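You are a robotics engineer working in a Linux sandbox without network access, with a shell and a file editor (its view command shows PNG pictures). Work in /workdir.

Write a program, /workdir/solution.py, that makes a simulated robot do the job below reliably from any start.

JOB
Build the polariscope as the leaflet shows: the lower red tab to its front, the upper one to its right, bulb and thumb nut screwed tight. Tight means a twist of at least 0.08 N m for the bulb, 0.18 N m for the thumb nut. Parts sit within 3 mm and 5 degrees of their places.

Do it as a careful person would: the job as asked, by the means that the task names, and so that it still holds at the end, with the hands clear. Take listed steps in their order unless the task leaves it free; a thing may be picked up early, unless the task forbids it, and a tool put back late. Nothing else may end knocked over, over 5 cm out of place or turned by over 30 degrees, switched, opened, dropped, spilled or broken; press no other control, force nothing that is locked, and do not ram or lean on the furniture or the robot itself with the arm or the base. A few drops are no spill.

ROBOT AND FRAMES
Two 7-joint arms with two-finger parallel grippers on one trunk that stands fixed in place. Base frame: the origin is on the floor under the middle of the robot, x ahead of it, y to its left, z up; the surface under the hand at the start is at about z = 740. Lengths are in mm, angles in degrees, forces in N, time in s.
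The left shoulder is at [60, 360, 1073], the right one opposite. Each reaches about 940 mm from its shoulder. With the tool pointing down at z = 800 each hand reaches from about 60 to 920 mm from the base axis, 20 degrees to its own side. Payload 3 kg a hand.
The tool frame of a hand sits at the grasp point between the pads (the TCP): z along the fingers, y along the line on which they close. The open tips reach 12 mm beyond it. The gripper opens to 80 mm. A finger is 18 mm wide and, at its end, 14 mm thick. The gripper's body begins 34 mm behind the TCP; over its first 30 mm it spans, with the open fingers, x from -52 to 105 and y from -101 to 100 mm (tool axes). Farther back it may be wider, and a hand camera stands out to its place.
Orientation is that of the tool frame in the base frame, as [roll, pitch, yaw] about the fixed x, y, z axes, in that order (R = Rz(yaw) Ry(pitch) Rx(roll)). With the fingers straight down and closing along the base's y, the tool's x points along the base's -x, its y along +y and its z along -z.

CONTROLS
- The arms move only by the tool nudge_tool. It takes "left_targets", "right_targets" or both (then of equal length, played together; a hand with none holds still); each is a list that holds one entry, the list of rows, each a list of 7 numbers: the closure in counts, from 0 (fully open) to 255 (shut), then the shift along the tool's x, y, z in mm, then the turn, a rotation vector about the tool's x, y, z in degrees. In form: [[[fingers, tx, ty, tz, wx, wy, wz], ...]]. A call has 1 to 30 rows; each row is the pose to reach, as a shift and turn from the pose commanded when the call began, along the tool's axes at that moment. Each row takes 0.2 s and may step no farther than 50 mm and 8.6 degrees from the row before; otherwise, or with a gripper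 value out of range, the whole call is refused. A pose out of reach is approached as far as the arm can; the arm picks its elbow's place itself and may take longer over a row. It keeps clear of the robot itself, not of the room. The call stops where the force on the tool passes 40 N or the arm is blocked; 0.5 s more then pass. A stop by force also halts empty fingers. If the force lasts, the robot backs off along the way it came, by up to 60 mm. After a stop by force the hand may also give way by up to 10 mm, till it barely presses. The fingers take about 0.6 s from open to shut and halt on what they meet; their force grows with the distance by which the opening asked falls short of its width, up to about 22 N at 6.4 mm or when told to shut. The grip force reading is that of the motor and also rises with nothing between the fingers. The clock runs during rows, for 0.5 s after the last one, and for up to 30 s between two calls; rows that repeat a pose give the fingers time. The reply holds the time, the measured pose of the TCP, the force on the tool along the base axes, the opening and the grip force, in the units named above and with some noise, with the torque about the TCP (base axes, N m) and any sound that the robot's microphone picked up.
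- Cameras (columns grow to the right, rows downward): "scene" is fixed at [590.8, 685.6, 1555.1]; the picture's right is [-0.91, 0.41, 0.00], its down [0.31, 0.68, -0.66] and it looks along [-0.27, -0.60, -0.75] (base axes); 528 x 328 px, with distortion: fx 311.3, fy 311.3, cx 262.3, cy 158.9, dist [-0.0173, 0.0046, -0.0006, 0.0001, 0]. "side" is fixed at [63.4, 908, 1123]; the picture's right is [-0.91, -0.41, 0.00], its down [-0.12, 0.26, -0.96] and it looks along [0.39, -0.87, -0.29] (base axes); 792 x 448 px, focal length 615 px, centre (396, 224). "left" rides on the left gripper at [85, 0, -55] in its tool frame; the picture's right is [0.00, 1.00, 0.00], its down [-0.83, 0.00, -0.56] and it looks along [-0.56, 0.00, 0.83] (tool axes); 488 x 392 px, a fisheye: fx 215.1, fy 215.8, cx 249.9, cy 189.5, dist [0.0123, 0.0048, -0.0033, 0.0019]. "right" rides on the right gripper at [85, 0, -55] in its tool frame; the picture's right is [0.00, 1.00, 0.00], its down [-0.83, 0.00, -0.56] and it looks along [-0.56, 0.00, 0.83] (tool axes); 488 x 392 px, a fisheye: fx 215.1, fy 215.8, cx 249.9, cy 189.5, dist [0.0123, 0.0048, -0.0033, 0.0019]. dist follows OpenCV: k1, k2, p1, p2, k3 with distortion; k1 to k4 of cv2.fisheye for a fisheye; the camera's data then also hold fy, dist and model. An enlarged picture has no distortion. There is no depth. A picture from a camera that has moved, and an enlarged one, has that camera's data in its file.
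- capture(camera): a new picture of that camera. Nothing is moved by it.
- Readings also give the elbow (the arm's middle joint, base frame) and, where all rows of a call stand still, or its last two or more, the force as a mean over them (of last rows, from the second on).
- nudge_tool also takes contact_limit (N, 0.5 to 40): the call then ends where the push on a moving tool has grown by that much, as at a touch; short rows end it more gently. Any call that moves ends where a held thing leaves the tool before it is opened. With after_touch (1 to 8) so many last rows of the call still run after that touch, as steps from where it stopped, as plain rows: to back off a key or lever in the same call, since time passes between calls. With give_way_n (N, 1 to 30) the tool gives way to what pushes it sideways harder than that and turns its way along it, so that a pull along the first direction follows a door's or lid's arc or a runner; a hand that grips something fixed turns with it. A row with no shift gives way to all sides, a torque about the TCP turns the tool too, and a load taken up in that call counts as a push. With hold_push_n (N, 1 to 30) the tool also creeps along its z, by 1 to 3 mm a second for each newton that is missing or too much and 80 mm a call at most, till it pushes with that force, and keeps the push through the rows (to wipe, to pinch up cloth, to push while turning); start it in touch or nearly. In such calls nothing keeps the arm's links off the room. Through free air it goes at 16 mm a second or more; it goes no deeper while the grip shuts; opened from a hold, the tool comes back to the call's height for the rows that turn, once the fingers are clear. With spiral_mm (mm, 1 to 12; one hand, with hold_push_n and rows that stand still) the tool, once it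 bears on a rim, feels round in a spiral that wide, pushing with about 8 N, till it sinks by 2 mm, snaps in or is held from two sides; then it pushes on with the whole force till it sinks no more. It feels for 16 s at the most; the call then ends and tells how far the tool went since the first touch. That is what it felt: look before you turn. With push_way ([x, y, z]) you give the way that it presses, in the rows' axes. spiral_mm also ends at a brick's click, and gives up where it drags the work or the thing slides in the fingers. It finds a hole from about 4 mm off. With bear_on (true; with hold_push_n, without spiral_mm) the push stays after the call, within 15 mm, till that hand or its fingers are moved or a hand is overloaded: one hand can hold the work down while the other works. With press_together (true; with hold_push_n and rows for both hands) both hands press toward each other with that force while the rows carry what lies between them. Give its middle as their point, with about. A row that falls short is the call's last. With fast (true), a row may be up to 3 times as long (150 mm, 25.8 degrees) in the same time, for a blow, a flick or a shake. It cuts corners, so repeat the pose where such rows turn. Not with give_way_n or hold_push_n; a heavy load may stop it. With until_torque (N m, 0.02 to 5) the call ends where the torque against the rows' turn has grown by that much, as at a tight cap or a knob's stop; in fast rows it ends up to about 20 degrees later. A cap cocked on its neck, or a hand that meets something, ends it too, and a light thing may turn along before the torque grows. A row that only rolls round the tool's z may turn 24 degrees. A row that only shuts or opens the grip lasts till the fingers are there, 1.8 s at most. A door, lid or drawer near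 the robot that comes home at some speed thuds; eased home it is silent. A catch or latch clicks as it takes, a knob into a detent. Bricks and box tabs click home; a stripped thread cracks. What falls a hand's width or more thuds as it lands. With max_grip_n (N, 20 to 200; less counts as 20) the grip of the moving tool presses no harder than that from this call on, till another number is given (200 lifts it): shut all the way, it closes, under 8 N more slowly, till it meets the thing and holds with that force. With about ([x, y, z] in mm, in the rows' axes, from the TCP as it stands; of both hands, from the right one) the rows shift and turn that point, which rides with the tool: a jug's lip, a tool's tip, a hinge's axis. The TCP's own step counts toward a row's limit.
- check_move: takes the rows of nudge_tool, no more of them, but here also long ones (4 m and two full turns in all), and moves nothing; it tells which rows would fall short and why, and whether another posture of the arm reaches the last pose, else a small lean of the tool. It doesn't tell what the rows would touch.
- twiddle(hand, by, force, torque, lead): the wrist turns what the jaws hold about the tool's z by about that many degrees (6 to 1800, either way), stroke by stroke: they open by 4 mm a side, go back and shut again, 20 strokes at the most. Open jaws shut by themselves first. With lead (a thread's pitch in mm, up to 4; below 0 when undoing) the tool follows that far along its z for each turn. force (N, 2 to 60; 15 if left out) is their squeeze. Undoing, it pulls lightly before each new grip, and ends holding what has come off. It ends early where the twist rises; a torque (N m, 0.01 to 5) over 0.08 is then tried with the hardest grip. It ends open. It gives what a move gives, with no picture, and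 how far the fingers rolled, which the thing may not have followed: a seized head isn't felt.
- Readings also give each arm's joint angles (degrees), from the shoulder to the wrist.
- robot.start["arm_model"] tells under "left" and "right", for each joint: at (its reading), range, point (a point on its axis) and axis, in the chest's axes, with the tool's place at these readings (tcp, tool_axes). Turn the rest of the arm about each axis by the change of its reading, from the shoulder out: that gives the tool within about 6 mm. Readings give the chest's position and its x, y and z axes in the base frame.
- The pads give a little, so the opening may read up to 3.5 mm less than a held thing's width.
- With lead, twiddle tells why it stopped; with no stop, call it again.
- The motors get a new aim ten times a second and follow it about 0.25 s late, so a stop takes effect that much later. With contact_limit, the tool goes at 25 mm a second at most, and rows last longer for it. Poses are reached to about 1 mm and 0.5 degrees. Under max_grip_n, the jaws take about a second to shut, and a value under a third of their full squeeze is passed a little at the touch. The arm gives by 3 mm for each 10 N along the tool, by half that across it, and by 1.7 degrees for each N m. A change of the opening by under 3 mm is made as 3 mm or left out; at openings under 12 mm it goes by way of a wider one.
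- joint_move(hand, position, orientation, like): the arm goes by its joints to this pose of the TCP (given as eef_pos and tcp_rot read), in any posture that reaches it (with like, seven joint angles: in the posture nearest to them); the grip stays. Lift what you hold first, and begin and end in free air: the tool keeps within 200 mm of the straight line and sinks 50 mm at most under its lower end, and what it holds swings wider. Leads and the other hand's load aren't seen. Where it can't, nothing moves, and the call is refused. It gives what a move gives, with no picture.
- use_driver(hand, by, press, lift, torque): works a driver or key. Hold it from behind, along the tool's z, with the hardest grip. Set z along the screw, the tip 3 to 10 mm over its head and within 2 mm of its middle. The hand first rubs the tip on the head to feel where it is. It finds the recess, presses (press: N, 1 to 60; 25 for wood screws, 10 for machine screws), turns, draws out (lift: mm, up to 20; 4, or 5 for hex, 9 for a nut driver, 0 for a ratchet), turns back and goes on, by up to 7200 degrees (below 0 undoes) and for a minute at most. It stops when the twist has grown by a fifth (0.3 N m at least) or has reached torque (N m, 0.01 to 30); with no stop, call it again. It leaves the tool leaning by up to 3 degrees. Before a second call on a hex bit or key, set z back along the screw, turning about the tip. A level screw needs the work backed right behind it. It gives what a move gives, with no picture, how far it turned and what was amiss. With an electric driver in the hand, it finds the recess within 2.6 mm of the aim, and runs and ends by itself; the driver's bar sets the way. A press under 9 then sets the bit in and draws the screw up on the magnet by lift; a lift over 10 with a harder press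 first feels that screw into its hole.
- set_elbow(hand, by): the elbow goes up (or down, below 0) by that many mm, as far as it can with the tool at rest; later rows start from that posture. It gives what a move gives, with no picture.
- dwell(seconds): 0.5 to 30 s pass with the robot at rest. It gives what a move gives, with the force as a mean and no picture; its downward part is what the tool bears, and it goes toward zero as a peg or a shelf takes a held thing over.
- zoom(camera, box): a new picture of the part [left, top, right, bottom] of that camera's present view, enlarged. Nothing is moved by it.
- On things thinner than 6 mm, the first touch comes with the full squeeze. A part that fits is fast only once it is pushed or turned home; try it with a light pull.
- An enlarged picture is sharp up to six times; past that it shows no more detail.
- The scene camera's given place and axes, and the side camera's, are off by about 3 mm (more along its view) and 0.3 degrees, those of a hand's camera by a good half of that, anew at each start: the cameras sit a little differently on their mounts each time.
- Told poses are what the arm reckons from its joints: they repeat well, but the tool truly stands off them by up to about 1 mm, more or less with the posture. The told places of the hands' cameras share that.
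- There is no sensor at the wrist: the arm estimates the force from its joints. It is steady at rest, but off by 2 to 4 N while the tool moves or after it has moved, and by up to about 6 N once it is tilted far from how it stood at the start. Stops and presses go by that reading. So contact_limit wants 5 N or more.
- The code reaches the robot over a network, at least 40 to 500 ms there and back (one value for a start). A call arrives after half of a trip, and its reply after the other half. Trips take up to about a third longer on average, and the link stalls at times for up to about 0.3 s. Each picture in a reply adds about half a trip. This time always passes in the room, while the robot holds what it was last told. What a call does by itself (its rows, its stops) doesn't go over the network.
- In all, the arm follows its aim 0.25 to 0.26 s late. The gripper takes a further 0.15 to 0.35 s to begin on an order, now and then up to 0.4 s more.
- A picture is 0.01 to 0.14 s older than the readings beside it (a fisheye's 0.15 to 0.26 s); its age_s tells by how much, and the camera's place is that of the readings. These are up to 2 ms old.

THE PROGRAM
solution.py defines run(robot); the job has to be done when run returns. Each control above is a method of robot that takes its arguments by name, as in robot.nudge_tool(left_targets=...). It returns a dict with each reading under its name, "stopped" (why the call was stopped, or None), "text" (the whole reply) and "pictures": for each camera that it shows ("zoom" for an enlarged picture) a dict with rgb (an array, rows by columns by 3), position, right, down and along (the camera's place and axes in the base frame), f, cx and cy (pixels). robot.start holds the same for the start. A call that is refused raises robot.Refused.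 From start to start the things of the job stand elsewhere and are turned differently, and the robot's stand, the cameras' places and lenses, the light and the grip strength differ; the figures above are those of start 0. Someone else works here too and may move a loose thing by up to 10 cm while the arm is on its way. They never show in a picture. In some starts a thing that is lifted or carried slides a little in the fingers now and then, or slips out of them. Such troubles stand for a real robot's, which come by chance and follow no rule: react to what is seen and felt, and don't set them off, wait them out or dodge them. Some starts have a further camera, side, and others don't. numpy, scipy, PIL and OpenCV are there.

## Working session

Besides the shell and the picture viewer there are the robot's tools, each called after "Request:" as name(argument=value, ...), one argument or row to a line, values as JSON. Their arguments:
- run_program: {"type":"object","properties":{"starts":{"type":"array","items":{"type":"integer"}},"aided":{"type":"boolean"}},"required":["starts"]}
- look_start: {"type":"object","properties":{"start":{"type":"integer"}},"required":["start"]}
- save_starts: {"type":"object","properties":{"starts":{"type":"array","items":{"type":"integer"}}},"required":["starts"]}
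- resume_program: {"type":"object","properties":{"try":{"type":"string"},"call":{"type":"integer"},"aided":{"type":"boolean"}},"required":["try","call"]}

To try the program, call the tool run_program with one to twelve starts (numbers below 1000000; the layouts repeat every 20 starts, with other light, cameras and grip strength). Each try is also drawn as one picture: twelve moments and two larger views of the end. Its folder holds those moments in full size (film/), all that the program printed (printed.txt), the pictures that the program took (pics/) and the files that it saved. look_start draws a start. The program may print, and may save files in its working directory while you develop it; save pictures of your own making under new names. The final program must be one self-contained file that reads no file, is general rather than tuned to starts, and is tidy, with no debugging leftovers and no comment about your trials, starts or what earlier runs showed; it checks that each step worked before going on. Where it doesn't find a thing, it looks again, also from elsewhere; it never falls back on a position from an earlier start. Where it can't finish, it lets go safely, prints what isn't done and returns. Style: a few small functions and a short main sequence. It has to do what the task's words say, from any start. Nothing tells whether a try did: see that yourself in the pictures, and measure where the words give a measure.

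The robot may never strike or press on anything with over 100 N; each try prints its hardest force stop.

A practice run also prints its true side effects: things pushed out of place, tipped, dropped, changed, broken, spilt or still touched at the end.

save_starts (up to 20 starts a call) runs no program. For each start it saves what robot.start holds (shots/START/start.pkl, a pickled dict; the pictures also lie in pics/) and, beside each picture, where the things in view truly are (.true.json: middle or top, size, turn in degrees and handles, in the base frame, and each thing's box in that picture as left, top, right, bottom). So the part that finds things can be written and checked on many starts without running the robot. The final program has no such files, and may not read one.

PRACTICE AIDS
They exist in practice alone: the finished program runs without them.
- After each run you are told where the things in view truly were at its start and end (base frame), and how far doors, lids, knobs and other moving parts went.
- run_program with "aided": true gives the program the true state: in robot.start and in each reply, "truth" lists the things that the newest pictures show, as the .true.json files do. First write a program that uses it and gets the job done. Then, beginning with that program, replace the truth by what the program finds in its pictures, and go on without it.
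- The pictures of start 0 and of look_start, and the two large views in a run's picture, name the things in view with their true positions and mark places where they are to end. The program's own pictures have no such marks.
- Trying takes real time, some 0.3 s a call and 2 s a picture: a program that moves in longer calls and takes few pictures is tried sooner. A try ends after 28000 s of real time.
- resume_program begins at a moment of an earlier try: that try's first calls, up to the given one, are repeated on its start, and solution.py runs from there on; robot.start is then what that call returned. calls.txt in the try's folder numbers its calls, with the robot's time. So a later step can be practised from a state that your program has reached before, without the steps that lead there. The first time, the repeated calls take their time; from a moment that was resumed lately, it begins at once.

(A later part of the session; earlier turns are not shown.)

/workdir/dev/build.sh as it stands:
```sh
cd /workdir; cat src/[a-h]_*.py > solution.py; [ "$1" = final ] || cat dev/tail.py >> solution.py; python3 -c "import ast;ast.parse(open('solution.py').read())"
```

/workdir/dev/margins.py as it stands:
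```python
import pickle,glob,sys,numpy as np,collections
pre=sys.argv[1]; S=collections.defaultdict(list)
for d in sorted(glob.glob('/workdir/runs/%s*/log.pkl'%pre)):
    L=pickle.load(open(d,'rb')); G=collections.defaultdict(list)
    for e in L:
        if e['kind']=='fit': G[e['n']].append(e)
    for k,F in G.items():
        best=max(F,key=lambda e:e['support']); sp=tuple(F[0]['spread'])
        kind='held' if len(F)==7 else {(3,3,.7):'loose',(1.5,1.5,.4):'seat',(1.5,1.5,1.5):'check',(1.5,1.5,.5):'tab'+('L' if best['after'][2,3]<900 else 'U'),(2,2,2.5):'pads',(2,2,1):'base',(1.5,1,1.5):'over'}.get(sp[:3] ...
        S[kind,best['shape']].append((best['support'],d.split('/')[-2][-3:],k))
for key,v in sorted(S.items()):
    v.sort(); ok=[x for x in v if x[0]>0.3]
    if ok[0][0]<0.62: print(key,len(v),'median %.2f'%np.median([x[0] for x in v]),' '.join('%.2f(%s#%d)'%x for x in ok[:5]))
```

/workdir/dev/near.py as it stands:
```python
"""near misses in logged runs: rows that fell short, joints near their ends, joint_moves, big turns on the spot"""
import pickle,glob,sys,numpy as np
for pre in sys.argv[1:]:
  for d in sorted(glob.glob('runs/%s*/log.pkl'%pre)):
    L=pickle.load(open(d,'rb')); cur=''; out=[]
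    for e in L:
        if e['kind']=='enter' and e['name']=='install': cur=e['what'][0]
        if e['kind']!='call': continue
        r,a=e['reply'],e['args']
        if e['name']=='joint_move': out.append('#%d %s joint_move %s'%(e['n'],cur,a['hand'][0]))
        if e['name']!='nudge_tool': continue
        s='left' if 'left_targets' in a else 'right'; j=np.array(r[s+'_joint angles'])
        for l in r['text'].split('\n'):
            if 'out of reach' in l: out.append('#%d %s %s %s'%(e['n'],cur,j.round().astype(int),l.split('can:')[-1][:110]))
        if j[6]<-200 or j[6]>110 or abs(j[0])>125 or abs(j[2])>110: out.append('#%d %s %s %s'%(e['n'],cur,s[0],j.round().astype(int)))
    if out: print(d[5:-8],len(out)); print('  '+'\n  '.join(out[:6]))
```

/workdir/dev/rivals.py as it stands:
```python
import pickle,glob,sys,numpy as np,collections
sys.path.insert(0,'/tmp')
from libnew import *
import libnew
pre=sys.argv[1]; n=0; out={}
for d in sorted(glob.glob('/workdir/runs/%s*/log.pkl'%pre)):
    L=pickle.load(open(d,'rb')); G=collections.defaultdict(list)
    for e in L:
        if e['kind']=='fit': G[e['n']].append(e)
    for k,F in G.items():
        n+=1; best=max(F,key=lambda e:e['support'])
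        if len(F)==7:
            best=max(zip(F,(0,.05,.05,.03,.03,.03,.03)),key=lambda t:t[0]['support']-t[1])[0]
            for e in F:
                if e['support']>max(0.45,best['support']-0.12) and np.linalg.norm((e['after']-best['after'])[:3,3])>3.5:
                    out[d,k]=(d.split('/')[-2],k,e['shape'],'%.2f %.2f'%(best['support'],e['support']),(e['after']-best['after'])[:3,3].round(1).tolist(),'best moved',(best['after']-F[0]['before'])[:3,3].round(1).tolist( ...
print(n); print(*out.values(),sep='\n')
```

Request:
run_program(
  starts=[280,281,282,283,284,285,287,288,289,290,291,292],
)

```text
start 280: the program ran to its end; ended at 866 s after 338 calls; force stops 0; side effects: none; picture: runs/085_start280/film.png
truly, at the start (base frame, mm): lamp housing middle [310.0, 74.0, 771.0], turned 14.0 degrees; diffuser ring middle [471.0, 254.0, 749.0], turned 77.0 degrees; polarising filter middle [549.0, 109.0, 749.0], turned 47.0 degrees; stage ring middle [358.0, 214.0, 746.0], turned -137.0 degrees; conoscope rod middle [516.0, -331.0, 779.0], turned -80.0 degrees; square column middle [495.0, -208.0, 833.0], turned -80.0 degrees; filter arm middle [459.0, 405.0, 753.0], turned -2.0 degrees; polarising filter middle [283.0, -36.0, 749.0], turned -179.0 degrees; magnifier ring middle [328.0, -325.0, 746.0], turned 165.0 degrees; bulb middle [399.0, -134.0, 753.0], turned 98.0 degrees; thumb nut middle [272.0, -220.0, 748.0], turned 24.0 degrees; parts rack middle [506.0, -272.0, 750.0], turned -80.0 degrees; polariscope base middle [470.0, -30.0, 775.0], turned -90.0 degrees; leaflet middle [735.0, 9.0, 873.0], turned -89.0 degrees
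truly, at the end (base frame, mm): lamp housing middle [444.0, -30.0, 805.0], turned -1.0 degrees; diffuser ring middle [445.0, -30.0, 839.0], turned 51.0 degrees; polarising filter middle [443.0, -36.0, 936.0], turned 0.0 degrees; stage ring middle [445.0, -30.0, 860.0], turned -148.0 degrees; conoscope rod middle [407.0, -73.0, 807.0], turned 16.0 degrees; square column middle [513.0, -30.0, 861.0], turned -90.0 degrees; filter arm middle [470.0, -30.0, 928.0], turned -90.0 degrees; polarising filter middle [438.0, -30.0, 851.0], turned -90.0 degrees; magnifier ring middle [444.0, -30.0, 945.0], turned -149.0 degrees; bulb middle [444.0, -30.0, 801.0], turned 4.0 degrees; thumb nut middle [512.0, -30.0, 950.0], turned -136.0 degrees; parts rack middle [506.0, -272.0, 750.0], turned -80.0 degrees
bulb: the bulb has come down in an unknown way

start 281: the program ran to its end; ended at 773 s after 338 calls; force stops 0; side effects: none; picture: runs/085_start281/film.png
truly, at the start (base frame, mm): lamp housing middle [507.0, 83.0, 771.0], turned -178.0 degrees; diffuser ring middle [633.0, 203.0, 749.0], turned 134.0 degrees; polarising filter middle [391.0, 125.0, 749.0], turned -14.0 degrees; stage ring middle [289.0, 95.0, 746.0], turned -126.0 degrees; conoscope rod middle [524.0, -345.0, 779.0], turned -98.0 degrees; square column middle [541.0, -221.0, 833.0], turned -98.0 degrees; filter arm middle [408.0, 295.0, 753.0], turned -109.0 degrees; polarising filter middle [326.0, -212.0, 749.0], turned -4.0 degrees; magnifier ring middle [293.0, -23.0, 746.0], turned -103.0 degrees; bulb middle [440.0, -168.0, 753.0], turned 116.0 degrees; thumb nut middle [414.0, -250.0, 748.0], turned -125.0 degrees; leaflet middle [710.0, -149.0, 873.0], turned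 -94.0 degrees; parts rack middle [532.0, -285.0, 750.0], turned -98.0 degrees; polariscope base middle [470.0, -30.0, 775.0], turned -90.0 degrees; sample bag middle [792.0, 365.0, 750.0], turned -96.0 degrees
truly, at the end (base frame, mm): lamp housing middle [445.0, -30.0, 805.0], turned -148.0 degrees; diffuser ring middle [445.0, -30.0, 839.0], turned 104.0 degrees; polarising filter middle [439.0, -30.0, 851.0], turned -91.0 degrees; stage ring middle [445.0, -30.0, 860.0], turned -141.0 degrees; conoscope rod middle [408.0, -73.0, 807.0], turned -75.0 degrees; square column middle [514.0, -30.0, 861.0], turned -90.0 degrees; filter arm middle [471.0, -30.0, 928.0], turned -90.0 degrees; polarising filter middle [444.0, -36.0, 936.0], turned 0.0 degrees; magnifier ring middle [444.0, -30.0, 945.0], turned -103.0 degrees; bulb middle [445.0, -30.0, 801.0], turned -32.0 degrees; thumb nut middle [513.0, -30.0, 950.0], turned 60.0 degrees; parts rack middle [532.0, -285.0, 750.0], turned -98.0 degrees
filter arm: it slipped out of the fingers

start 282: the program ran to its end; ended at 1119 s after 454 calls; force stops 0; side effects: none; picture: runs/085_start282/film.png
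truly, at the start (base frame, mm): lamp housing middle [653.0, 8.0, 771.0], turned -174.0 degrees; diffuser ring middle [435.0, 276.0, 749.0], turned 65.0 degrees; polarising filter middle [594.0, 299.0, 749.0], turned 65.0 degrees; stage ring middle [613.0, 126.0, 746.0], turned 96.0 degrees; conoscope rod middle [624.0, -289.0, 779.0], turned -87.0 degrees; square column middle [617.0, -164.0, 833.0], turned -87.0 degrees; filter arm middle [620.0, 403.0, 753.0], turned -78.0 degrees; polarising filter middle [363.0, 109.0, 749.0], turned -82.0 degrees; magnifier ring middle [352.0, -27.0, 746.0], turned 84.0 degrees; bulb middle [452.0, -143.0, 753.0], turned -101.0 degrees; thumb nut middle [549.0, -268.0, 748.0], turned -155.0 degrees; parts rack middle [620.0, -229.0, 750.0], turned -87.0 degrees; leaflet middle [811.0, -63.0, 873.0], turned -93.0 degrees; polariscope base middle [520.0, -30.0, 775.0], turned -90.0 degrees
truly, at the end (base frame, mm): lamp housing middle [494.0, -31.0, 805.0], turned -174.0 degrees; diffuser ring middle [494.0, -30.0, 839.0], turned 42.0 degrees; polarising filter middle [492.0, -36.0, 936.0], turned -2.0 degrees; stage ring middle [494.0, -30.0, 860.0], turned 68.0 degrees; conoscope rod middle [457.0, -73.0, 807.0], turned -75.0 degrees; square column middle [563.0, -30.0, 861.0], turned -90.0 degrees; filter arm middle [520.0, -30.0, 928.0], turned -90.0 degrees; polarising filter middle [488.0, -30.0, 851.0], turned -90.0 degrees; magnifier ring middle [493.0, -30.0, 945.0], turned 126.0 degrees; bulb middle [494.0, -30.0, 801.0], turned -51.0 degrees; thumb nut middle [562.0, -30.0, 950.0], turned 20.0 degrees; parts rack middle [621.0, -229.0, 750.0], turned -87.0 degrees
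lamp housing: the lamp housing is not where it was
diffuser: it slipped out of the fingers
diffuser: it slipped out of the fingers
magnifier: it slipped out of the fingers
magnifier: it lies the other way round
magnifier: it slipped out of the fingers
magnifier: it lies the other way round

start 283: the program ran to its end; ended at 681 s after 286 calls; force stops 0; side effects: none; picture: runs/085_start283/film.png
truly, at the start (base frame, mm): lamp housing middle [712.0, 78.0, 771.0], turned -90.0 degrees; diffuser ring middle [686.0, 216.0, 749.0], turned -24.0 degrees; polarising filter middle [644.0, -10.0, 749.0], turned 173.0 degrees; stage ring middle [443.0, 200.0, 746.0], turned 118.0 degrees; conoscope rod middle [596.0, -425.0, 779.0], turned -74.0 degrees; square column middle [560.0, -305.0, 833.0], turned -74.0 degrees; filter arm middle [342.0, 196.0, 753.0], turned -160.0 degrees; polarising filter middle [539.0, 30.0, 749.0], turned -58.0 degrees; magnifier ring middle [397.0, -419.0, 746.0], turned 168.0 degrees; bulb middle [579.0, -368.0, 772.0], turned -74.0 degrees; thumb nut middle [458.0, -492.0, 748.0], turned -70.0 degrees; parts rack middle [579.0, -368.0, 750.0], turned -74.0 degrees; polariscope base middle [520.0, -130.0, 775.0], turned -90.0 degrees; leaflet middle [799.0, -219.0, 873.0], turned -89.0 degrees
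truly, at the end (base frame, mm): lamp housing middle [495.0, -130.0, 805.0], turned -121.0 degrees; diffuser ring middle [494.0, -130.0, 839.0], turned -54.0 degrees; polarising filter middle [494.0, -136.0, 936.0], turned 1.0 degrees; stage ring middle [494.0, -130.0, 860.0], turned 87.0 degrees; conoscope rod middle [458.0, -174.0, 807.0], turned 15.0 degrees; square column middle [564.0, -130.0, 861.0], turned -90.0 degrees; filter arm middle [521.0, -130.0, 928.0], turned -90.0 degrees; polarising filter middle [488.0, -130.0, 851.0], turned -90.0 degrees; magnifier ring middle [493.0, -130.0, 945.0], turned -147.0 degrees; bulb middle [495.0, -130.0, 801.0], turned -10.0 degrees; thumb nut middle [563.0, -130.0, 950.0], turned 147.0 degrees; parts rack middle [579.0, -368.0, 750.0], turned -74.0 degrees; polariscope base middle [520.0, -130.0, 775.0], turned -90.0 degrees

start 284: the program ran to its end; ended at 683 s after 283 calls; force stops 0; side effects: none; picture: runs/085_start284/film.png
truly, at the start (base frame, mm): lamp housing middle [476.0, -46.0, 771.0], turned 176.0 degrees; diffuser ring middle [418.0, 226.0, 749.0], turned -155.0 degrees; polarising filter middle [508.0, 70.0, 749.0], turned 87.0 degrees; stage ring middle [610.0, 89.0, 746.0], turned -4.0 degrees; conoscope rod middle [646.0, -332.0, 779.0], turned -73.0 degrees; square column middle [609.0, -212.0, 833.0], turned -73.0 degrees; filter arm middle [629.0, 235.0, 753.0], turned -47.0 degrees; polarising filter middle [479.0, -134.0, 749.0], turned -86.0 degrees; magnifier ring middle [678.0, -474.0, 746.0], turned -129.0 degrees; bulb middle [628.0, -274.0, 772.0], turned -73.0 degrees; thumb nut middle [573.0, -500.0, 748.0], turned -2.0 degrees; polariscope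 base middle [620.0, -80.0, 775.0], turned -90.0 degrees; parts rack middle [628.0, -274.0, 750.0], turned -73.0 degrees; leaflet middle [857.0, -99.0, 873.0], turned -81.0 degrees
truly, at the end (base frame, mm): lamp housing middle [595.0, -81.0, 805.0], turned 176.0 degrees; diffuser ring middle [595.0, -81.0, 839.0], turned 175.0 degrees; polarising filter middle [594.0, -87.0, 936.0], turned 0.0 degrees; stage ring middle [595.0, -81.0, 860.0], turned -19.0 degrees; conoscope rod middle [557.0, -124.0, 807.0], turned 15.0 degrees; square column middle [664.0, -80.0, 861.0], turned -90.0 degrees; filter arm middle [621.0, -80.0, 928.0], turned -90.0 degrees; polarising filter middle [589.0, -80.0, 851.0], turned -90.0 degrees; magnifier ring middle [594.0, -81.0, 945.0], turned -84.0 degrees; bulb middle [595.0, -80.0, 801.0], turned -11.0 degrees; thumb nut middle [663.0, -80.0, 950.0], turned -141.0 degrees; parts rack middle [628.0, -274.0, 750.0], turned -73.0 degrees

start 285: the program ran to its end; ended at 834 s after 345 calls; force stops 0; side effects: none; picture: runs/085_start285/film.png
truly, at the start (base frame, mm): lamp housing middle [713.0, 253.0, 771.0], turned 137.0 degrees; diffuser ring middle [485.0, 263.0, 749.0], turned 115.0 degrees; polarising filter middle [540.0, 146.0, 749.0], turned 166.0 degrees; stage ring middle [405.0, 46.0, 746.0], turned -72.0 degrees; conoscope rod middle [615.0, -324.0, 779.0], turned -82.0 degrees; square column middle [597.0, -201.0, 833.0], turned -82.0 degrees; filter arm middle [625.0, 428.0, 753.0], turned 119.0 degrees; polarising filter middle [367.0, -137.0, 749.0], turned -114.0 degrees; magnifier ring middle [425.0, -389.0, 746.0], turned -61.0 degrees; bulb middle [637.0, -126.0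, 753.0], turned 25.0 degrees; thumb nut middle [422.0, -294.0, 748.0], turned 14.0 degrees; parts rack middle [606.0, -265.0, 750.0], turned -82.0 degrees; polariscope base middle [570.0, -30.0, 775.0], turned -90.0 degrees; leaflet middle [844.0, -113.0, 873.0], turned -91.0 degrees
truly, at the end (base frame, mm): lamp housing middle [545.0, -29.0, 805.0], turned 108.0 degrees; diffuser ring middle [544.0, -30.0, 839.0], turned 82.0 degrees; polarising filter middle [544.0, -36.0, 936.0], turned 1.0 degrees; stage ring middle [545.0, -31.0, 860.0], turned -72.0 degrees; conoscope rod middle [507.0, -73.0, 807.0], turned 17.0 degrees; square column middle [614.0, -30.0, 861.0], turned -90.0 degrees; filter arm middle [571.0, -30.0, 928.0], turned -90.0 degrees; polarising filter middle [538.0, -30.0, 851.0], turned -90.0 degrees; magnifier ring middle [543.0, -30.0, 945.0], turned -30.0 degrees; bulb middle [545.0, -30.0, 801.0], turned 28.0 degrees; thumb nut middle [613.0, -30.0, 950.0], turned -177.0 degrees; parts rack middle [609.0, -265.0, 750.0], turned -81.0 degrees

start 287: the program ran to its end; ended at 658 s after 293 calls; force stops 0; side effects: none; picture: runs/085_start287/film.png
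truly, at the start (base frame, mm): lamp housing middle [439.0, -50.0, 771.0], turned -48.0 degrees; diffuser ring middle [679.0, 177.0, 749.0], turned 159.0 degrees; polarising filter middle [447.0, 180.0, 749.0], turned -164.0 degrees; stage ring middle [438.0, 356.0, 746.0], turned -101.0 degrees; conoscope rod middle [698.0, -267.0, 779.0], turned -79.0 degrees; square column middle [675.0, -144.0, 833.0], turned -79.0 degrees; filter arm middle [659.0, 454.0, 753.0], turned 58.0 degrees; polarising filter middle [516.0, -191.0, 749.0], turned 142.0 degrees; magnifier ring middle [675.0, -401.0, 746.0], turned 43.0 degrees; bulb middle [687.0, -208.0, 772.0], turned -79.0 degrees; thumb nut middle [512.0, -354.0, 748.0], turned 1.0 degrees; polariscope base middle [620.0, 20.0, 775.0], turned -90.0 degrees; parts rack middle [687.0, -208.0, 750.0], turned -79.0 degrees; leaflet middle [879.0, 6.0, 873.0], turned -84.0 degrees
truly, at the end (base frame, mm): lamp housing middle [595.0, 19.0, 805.0], turned -92.0 degrees; diffuser ring middle [594.0, 18.0, 839.0], turned 144.0 degrees; polarising filter middle [589.0, 18.0, 851.0], turned -90.0 degrees; stage ring middle [594.0, 18.0, 861.0], turned -131.0 degrees; conoscope rod middle [558.0, -24.0, 807.0], turned -75.0 degrees; square column middle [664.0, 20.0, 861.0], turned -90.0 degrees; filter arm middle [621.0, 20.0, 928.0], turned -90.0 degrees; polarising filter middle [594.0, 13.0, 936.0], turned 0.0 degrees; magnifier ring middle [594.0, 19.0, 946.0], turned 73.0 degrees; bulb middle [595.0, 19.0, 801.0], turned -145.0 degrees; thumb nut middle [663.0, 20.0, 950.0], turned -163.0 degrees

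start 288: the program ran to its end; ended at 826 s after 338 calls; force stops 0; side effects: none; picture: runs/085_start288/film.png
truly, at the start (base frame, mm): lamp housing middle [614.0, 248.0, 771.0], turned -109.0 degrees; diffuser ring middle [371.0, 107.0, 749.0], turned 4.0 degrees; polarising filter middle [518.0, 201.0, 749.0], turned 9.0 degrees; stage ring middle [641.0, 139.0, 746.0], turned 91.0 degrees; conoscope rod middle [600.0, -275.0, 779.0], turned -90.0 degrees; square column middle [600.0, -150.0, 833.0], turned -90.0 degrees; filter arm middle [404.0, 313.0, 753.0], turned -104.0 degrees; polarising filter middle [607.0, -392.0, 749.0], turned 162.0 degrees; magnifier ring middle [405.0, -360.0, 746.0], turned 151.0 degrees; bulb middle [519.0, -123.0, 753.0], turned -137.0 degrees; thumb nut middle [485.0, -240.0, 748.0], turned 78.0 degrees; parts rack middle [600.0, -215.0, 750.0], turned -90.0 degrees; polariscope base middle [570.0, 20.0, 775.0], turned -90.0 degrees; leaflet middle [817.0, 8.0, 873.0], turned -83.0 degrees
truly, at the end (base frame, mm): lamp housing middle [545.0, 19.0, 805.0], turned -124.0 degrees; diffuser ring middle [544.0, 19.0, 839.0], turned 21.0 degrees; polarising filter middle [544.0, 14.0, 936.0], turned -1.0 degrees; stage ring middle [545.0, 19.0, 861.0], turned 31.0 degrees; conoscope rod middle [507.0, -23.0, 807.0], turned -74.0 degrees; square column middle [614.0, 20.0, 861.0], turned -90.0 degrees; filter arm middle [571.0, 20.0, 928.0], turned -90.0 degrees; polarising filter middle [538.0, 19.0, 851.0], turned -89.0 degrees; magnifier ring middle [543.0, 20.0, 945.0], turned -164.0 degrees; bulb middle [545.0, 20.0, 801.0], turned 3.0 degrees; thumb nut middle [613.0, 20.0, 950.0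], turned -99.0 degrees; parts rack middle [600.0, -215.0, 750.0], turned -90.0 degrees

start 289: the program ran to its end; ended at 743 s after 299 calls; force stops 0; side effects: none; picture: runs/085_start289/film.png
truly, at the start (base frame, mm): lamp housing middle [648.0, 296.0, 771.0], turned 130.0 degrees; diffuser ring middle [385.0, 283.0, 749.0], turned 68.0 degrees; polarising filter middle [379.0, 42.0, 749.0], turned -59.0 degrees; stage ring middle [506.0, 100.0, 746.0], turned 32.0 degrees; conoscope rod middle [530.0, -271.0, 779.0], turned -66.0 degrees; square column middle [479.0, -157.0, 833.0], turned -66.0 degrees; filter arm middle [527.0, 308.0, 753.0], turned 164.0 degrees; polarising filter middle [346.0, -59.0, 749.0], turned 175.0 degrees; magnifier ring middle [630.0, -318.0, 746.0], turned -39.0 degrees; bulb middle [505.0, -216.0, 772.0], turned -66.0 degrees; thumb nut middle [433.0, -440.0, 748.0], turned 176.0 degrees; parts rack middle [505.0, -216.0, 750.0], turned -66.0 degrees; polariscope base middle [520.0, -30.0, 775.0], turned -90.0 degrees; leaflet middle [748.0, -28.0, 873.0], turned -88.0 degrees
truly, at the end (base frame, mm): lamp housing middle [495.0, -30.0, 805.0], turned 101.0 degrees; diffuser ring middle [495.0, -30.0, 839.0], turned 23.0 degrees; polarising filter middle [488.0, -31.0, 851.0], turned -91.0 degrees; stage ring middle [495.0, -31.0, 860.0], turned 50.0 degrees; conoscope rod middle [458.0, -73.0, 807.0], turned 15.0 degrees; square column middle [564.0, -30.0, 861.0], turned -90.0 degrees; filter arm middle [521.0, -31.0, 928.0], turned -90.0 degrees; polarising filter middle [494.0, -37.0, 936.0], turned -2.0 degrees; magnifier ring middle [494.0, -30.0, 945.0], turned -9.0 degrees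; bulb middle [495.0, -30.0, 801.0], turned -12.0 degrees; thumb nut middle [563.0, -30.0, 950.0], turned 31.0 degrees; parts rack middle [505.0, -216.0, 750.0], turned -66.0 degrees
diffuser: the fingers met something on their way

start 290: the program ran to its end; ended at 759 s after 333 calls; force stops 0; side effects: none; picture: runs/085_start290/film.png
truly, at the start (base frame, mm): lamp housing middle [549.0, 50.0, 771.0], turned 33.0 degrees; diffuser ring middle [477.0, 195.0, 749.0], turned -11.0 degrees; polarising filter middle [350.0, -26.0, 749.0], turned 43.0 degrees; stage ring middle [313.0, 197.0, 746.0], turned 91.0 degrees; conoscope rod middle [549.0, -372.0, 779.0], turned -91.0 degrees; square column middle [552.0, -247.0, 833.0], turned -91.0 degrees; filter arm middle [539.0, 309.0, 753.0], turned 83.0 degrees; polarising filter middle [416.0, -201.0, 749.0], turned 161.0 degrees; magnifier ring middle [353.0, -383.0, 746.0], turned 12.0 degrees; bulb middle [543.0, -191.0, 753.0], turned -94.0 degrees; thumb nut middle [439.0, -398.0, 748.0], turned -34.0 degrees; polariscope base middle [520.0, -80.0, 775.0], turned -90.0 degrees; parts rack middle [550.0, -312.0, 750.0], turned -91.0 degrees; leaflet middle [798.0, -103.0, 873.0], turned -86.0 degrees; sample bag middle [842.0, 315.0, 750.0], turned -96.0 degrees
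truly, at the end (base frame, mm): lamp housing middle [495.0, -81.0, 805.0], turned 19.0 degrees; diffuser ring middle [494.0, -81.0, 839.0], turned -40.0 degrees; polarising filter middle [494.0, -87.0, 936.0], turned -2.0 degrees; stage ring middle [494.0, -81.0, 860.0], turned 62.0 degrees; conoscope rod middle [458.0, -124.0, 807.0], turned -75.0 degrees; square column middle [564.0, -80.0, 861.0], turned -90.0 degrees; filter arm middle [521.0, -81.0, 928.0], turned -90.0 degrees; polarising filter middle [488.0, -81.0, 851.0], turned -89.0 degrees; magnifier ring middle [493.0, -81.0, 945.0], turned 42.0 degrees; bulb middle [495.0, -81.0, 801.0], turned 77.0 degrees; thumb nut middle [563.0, -80.0, 950.0], turned 161.0 degrees; parts rack middle [550.0, -312.0, 750.0], turned -91.0 degrees

start 291: the program ran to its end; ended at 753 s after 312 calls; force stops 0; side effects: none; picture: runs/085_start291/film.png
truly, at the start (base frame, mm): lamp housing middle [507.0, 212.0, 771.0], turned -116.0 degrees; diffuser ring middle [592.0, 95.0, 749.0], turned 68.0 degrees; polarising filter middle [340.0, 94.0, 749.0], turned 8.0 degrees; stage ring middle [398.0, 225.0, 746.0], turned 48.0 degrees; conoscope rod middle [613.0, -346.0, 779.0], turned -84.0 degrees; square column middle [600.0, -222.0, 833.0], turned -84.0 degrees; filter arm middle [646.0, 216.0, 753.0], turned 94.0 degrees; polarising filter middle [503.0, -366.0, 749.0], turned 81.0 degrees; magnifier ring middle [321.0, -205.0, 746.0], turned 135.0 degrees; bulb middle [537.0, -150.0, 753.0], turned -93.0 degrees; thumb nut middle [438.0, -217.0, 748.0], turned 109.0 degrees; parts rack middle [607.0, -286.0, 750.0], turned -84.0 degrees; polariscope base middle [520.0,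 -30.0, 775.0], turned -90.0 degrees; leaflet middle [788.0, -147.0, 873.0], turned -83.0 degrees
truly, at the end (base frame, mm): lamp housing middle [495.0, -31.0, 805.0], turned -101.0 degrees; diffuser ring middle [495.0, -31.0, 839.0], turned 83.0 degrees; polarising filter middle [489.0, -31.0, 851.0], turned -90.0 degrees; stage ring middle [495.0, -31.0, 860.0], turned 17.0 degrees; conoscope rod middle [457.0, -74.0, 807.0], turned 15.0 degrees; square column middle [563.0, -30.0, 861.0], turned -90.0 degrees; filter arm middle [520.0, -31.0, 928.0], turned -90.0 degrees; polarising filter middle [494.0, -37.0, 936.0], turned 0.0 degrees; magnifier ring middle [494.0, -30.0, 945.0], turned 134.0 degrees; bulb middle [494.0, -30.0, 801.0], turned -51.0 degrees; thumb nut middle [562.0, -30.0, 950.0], turned -51.0 degrees; parts rack middle [607.0, -286.0, 750.0], turned -84.0 degrees

start 292: the program ran to its end; ended at 689 s after 301 calls; force stops 0; side effects: none; picture: runs/085_start292/film.png
truly, at the start (base frame, mm): lamp housing middle [639.0, 163.0, 771.0], turned -110.0 degrees; diffuser ring middle [665.0, 273.0, 749.0], turned -95.0 degrees; polarising filter middle [530.0, 158.0, 749.0], turned -133.0 degrees; stage ring middle [390.0, 215.0, 746.0], turned 171.0 degrees; conoscope rod middle [579.0, -214.0, 779.0], turned -94.0 degrees; square column middle [588.0, -89.0, 833.0], turned -94.0 degrees; filter arm middle [536.0, 323.0, 753.0], turned 135.0 degrees; polarising filter middle [757.0, -195.0, 749.0], turned 169.0 degrees; magnifier ring middle [489.0, -387.0, 746.0], turned -180.0 degrees; bulb middle [583.0, -154.0, 772.0], turned -94.0 degrees; thumb nut middle [520.0, -291.0, 748.0], turned 112.0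 degrees; polariscope base middle [570.0, 20.0, 775.0], turned -90.0 degrees; parts rack middle [583.0, -154.0, 750.0], turned -94.0 degrees; leaflet middle [849.0, 85.0, 873.0], turned -84.0 degrees; wipe box middle [910.0, -500.0, 770.0], turned -94.0 degrees
truly, at the end (base frame, mm): lamp housing middle [544.0, 20.0, 805.0], turned -125.0 degrees; diffuser ring middle [543.0, 20.0, 839.0], turned -125.0 degrees; polarising filter middle [537.0, 19.0, 851.0], turned -90.0 degrees; stage ring middle [544.0, 20.0, 861.0], turned 171.0 degrees; conoscope rod middle [507.0, -23.0, 807.0], turned -90.0 degrees; square column middle [614.0, 20.0, 861.0], turned -90.0 degrees; filter arm middle [570.0, 20.0, 928.0], turned -90.0 degrees; polarising filter middle [544.0, 14.0, 936.0], turned 1.0 degrees; magnifier ring middle [544.0, 20.0, 945.0], turned -134.0 degrees; bulb middle [544.0, 20.0, 801.0], turned 18.0 degrees; thumb nut middle [612.0, 20.0, 950.0], turned -68.0 degrees
```

```bash
cd /workdir; ls runs | tail -2; diff -r src /tmp/src_078 | grep -c '^[<>]'; python3 dev/margins.py 085; python3 dev/rivals.py 085; python3 dev/near.py 085 | tail -8 | cut -c1-150; python3 dev/show.py t 085_start282 | grep -A6 "install upper filter\|install magnifier" | tail -24 | cut -c1-130
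```

```text
085_start291
085_start292
41
('check', 'NUT') 12 median 0.65 0.62(282#329) 0.63(288#270) 0.63(291#271) 0.64(292#256) 0.64(285#298)
('held', 'BULB') 12 median 0.84 0.62(289#33) 0.78(281#63) 0.80(288#64) 0.84(280#73) 0.84(285#85)
('loose', 'DIFFUSER') 15 median 0.79 0.62(289#103) 0.63(289#86) 0.70(284#80) 0.74(281#110) 0.78(288#111)
('loose', 'NUT') 12 median 0.65 0.57(289#214) 0.59(283#196) 0.61(284#195) 0.64(287#209) 0.64(288#227)
('seat', 'BASE') 48 median 0.77 0.57(284#163) 0.58(291#194) 0.60(287#176) 0.63(283#166) 0.64(290#213)
('seat', 'DIFFUSER') 12 median 0.68 0.62(283#107) 0.65(282#195) 0.66(291#138) 0.66(284#106) 0.67(280#151)
('tabU', 'FILTER') 12 median 0.69 0.60(281#336) 0.64(283#284) 0.65(287#291) 0.66(289#297) 0.67(280#336)
625

  f130 #349 FILTER s0.80 d[-1.9 -0.1 -1.1] r[ 0.5  0.3 -2.3] 
#349 t862 install magnifier
  f131 #352 MAGNIFIER s0.90 d[ 0.7  1.1 -1.1] r[ 0.   0.1 -0. ] 
   #358 l 10  [514.0, -49.9, 998.9] F [0.0, -1.0, -0.1] Tz -0.01 o 38.9 stopped in row 8 (left hand): the held thing left the tool
  TROUBLE it slipped out of the fingers
#369 t906 install magnifier
  f139 #372 MAGNIFIER s0.90 d[ 0. -0.  0.] r[-0.  0.  0.] 
  TROUBLE it lies the other way round
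#372 t919 install magnifier
#372 t919 turn_over magnifier
  f143 #375 MAGNIFIER s0.85 d[-0.  0. -0.] r[ 0. -0. -0.] 
#382 t947 pass_over right
   #383 r 12  [551.8, -141.4, 947.2] F [-0.6, -0.1, 0.9] Tz -0.08 o 24.1 stopped in row 6 (right hand): the held thing left the to
  TROUBLE it slipped out of the fingers
#394 t973 install magnifier
  f155 #397 MAGNIFIER s0.90 d[-0.  0. -0.] r[ 0. -0. -0.] 
  TROUBLE it lies the other way round
#397 t986 install magnifier
#397 t986 turn_over magnifier
  f159 #399 MAGNIFIER s0.89 d[-0.  0. -0.] r[ 0.  0. -0.] 
#404 t1003 pass_over right
  f164 #413 MAGNIFIER s0.93 d[-1.   2.2 -0.9] r[-0.8  0.9 -0. ] 
#422 t1049 put_away left
  f168 #431 MAGNIFIER s0.93 d[-0.3  0.1  0.4] r[-0.1  0.2 -0. ] 
```

```bash
cd /workdir; sh dev/build.sh final; wc -l solution.py; md5sum solution.py; cp solution.py /tmp/final_086.py; rm -rf /tmp/src_086; cp -r src /tmp/src_086; awk 'length>120' solution.py; grep -n "pickle\|open(\|truth\|_LOG\|traceback\|imwrite" solution.py; python3 - <<'E'
import ast,re,collections
s=open('/workdir/solution.py').read(); t=ast.parse(s)
words=collections.Counter(re.findall(r'\w+',s))
names=[n.name for n in ast.walk(t) if isinstance(n,(ast.FunctionDef,ast.ClassDef))]+[x.id for n in t.body if isinstance(n,ast.Assign) for g in n.targets for x in ast.walk(g) if isinstance(x,ast.Name)]+[(a.asname or a.name) for n in t.body if isinstance(n,(ast.Import,ast.ImportFrom)) for a in n.names]
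print('unused:',[n for n in names if words[n]<2])
exec(compile(s,'solution.py','exec'),{})
E
head -24 solution.py
```

```text
1674 solution.py
90be62349395b4089a4b981367102817  solution.py
unused: []
"""Builds the polariscope from its loose parts, by the two hand cameras and by touch.

Lengths are in mm and angles in degrees. A pose is a 4 x 4 matrix in the robot's base frame;
a part's own frame has its origin under the middle of its foot.
"""
from contextlib import suppress
from functools import lru_cache
from itertools import takewhile
from operator import itemgetter

import cv2
import numpy as np
from scipy.ndimage import binary_closing, binary_opening, label
from scipy.spatial import Delaunay
from scipy.spatial.transform import Rotation

TABLE = 740.0
UP = np.array([0.0, 0.0, 1.0])
first = itemgetter(0)


class Trouble(Exception):
    """A step did not work; the text says what was seen or felt."""
```

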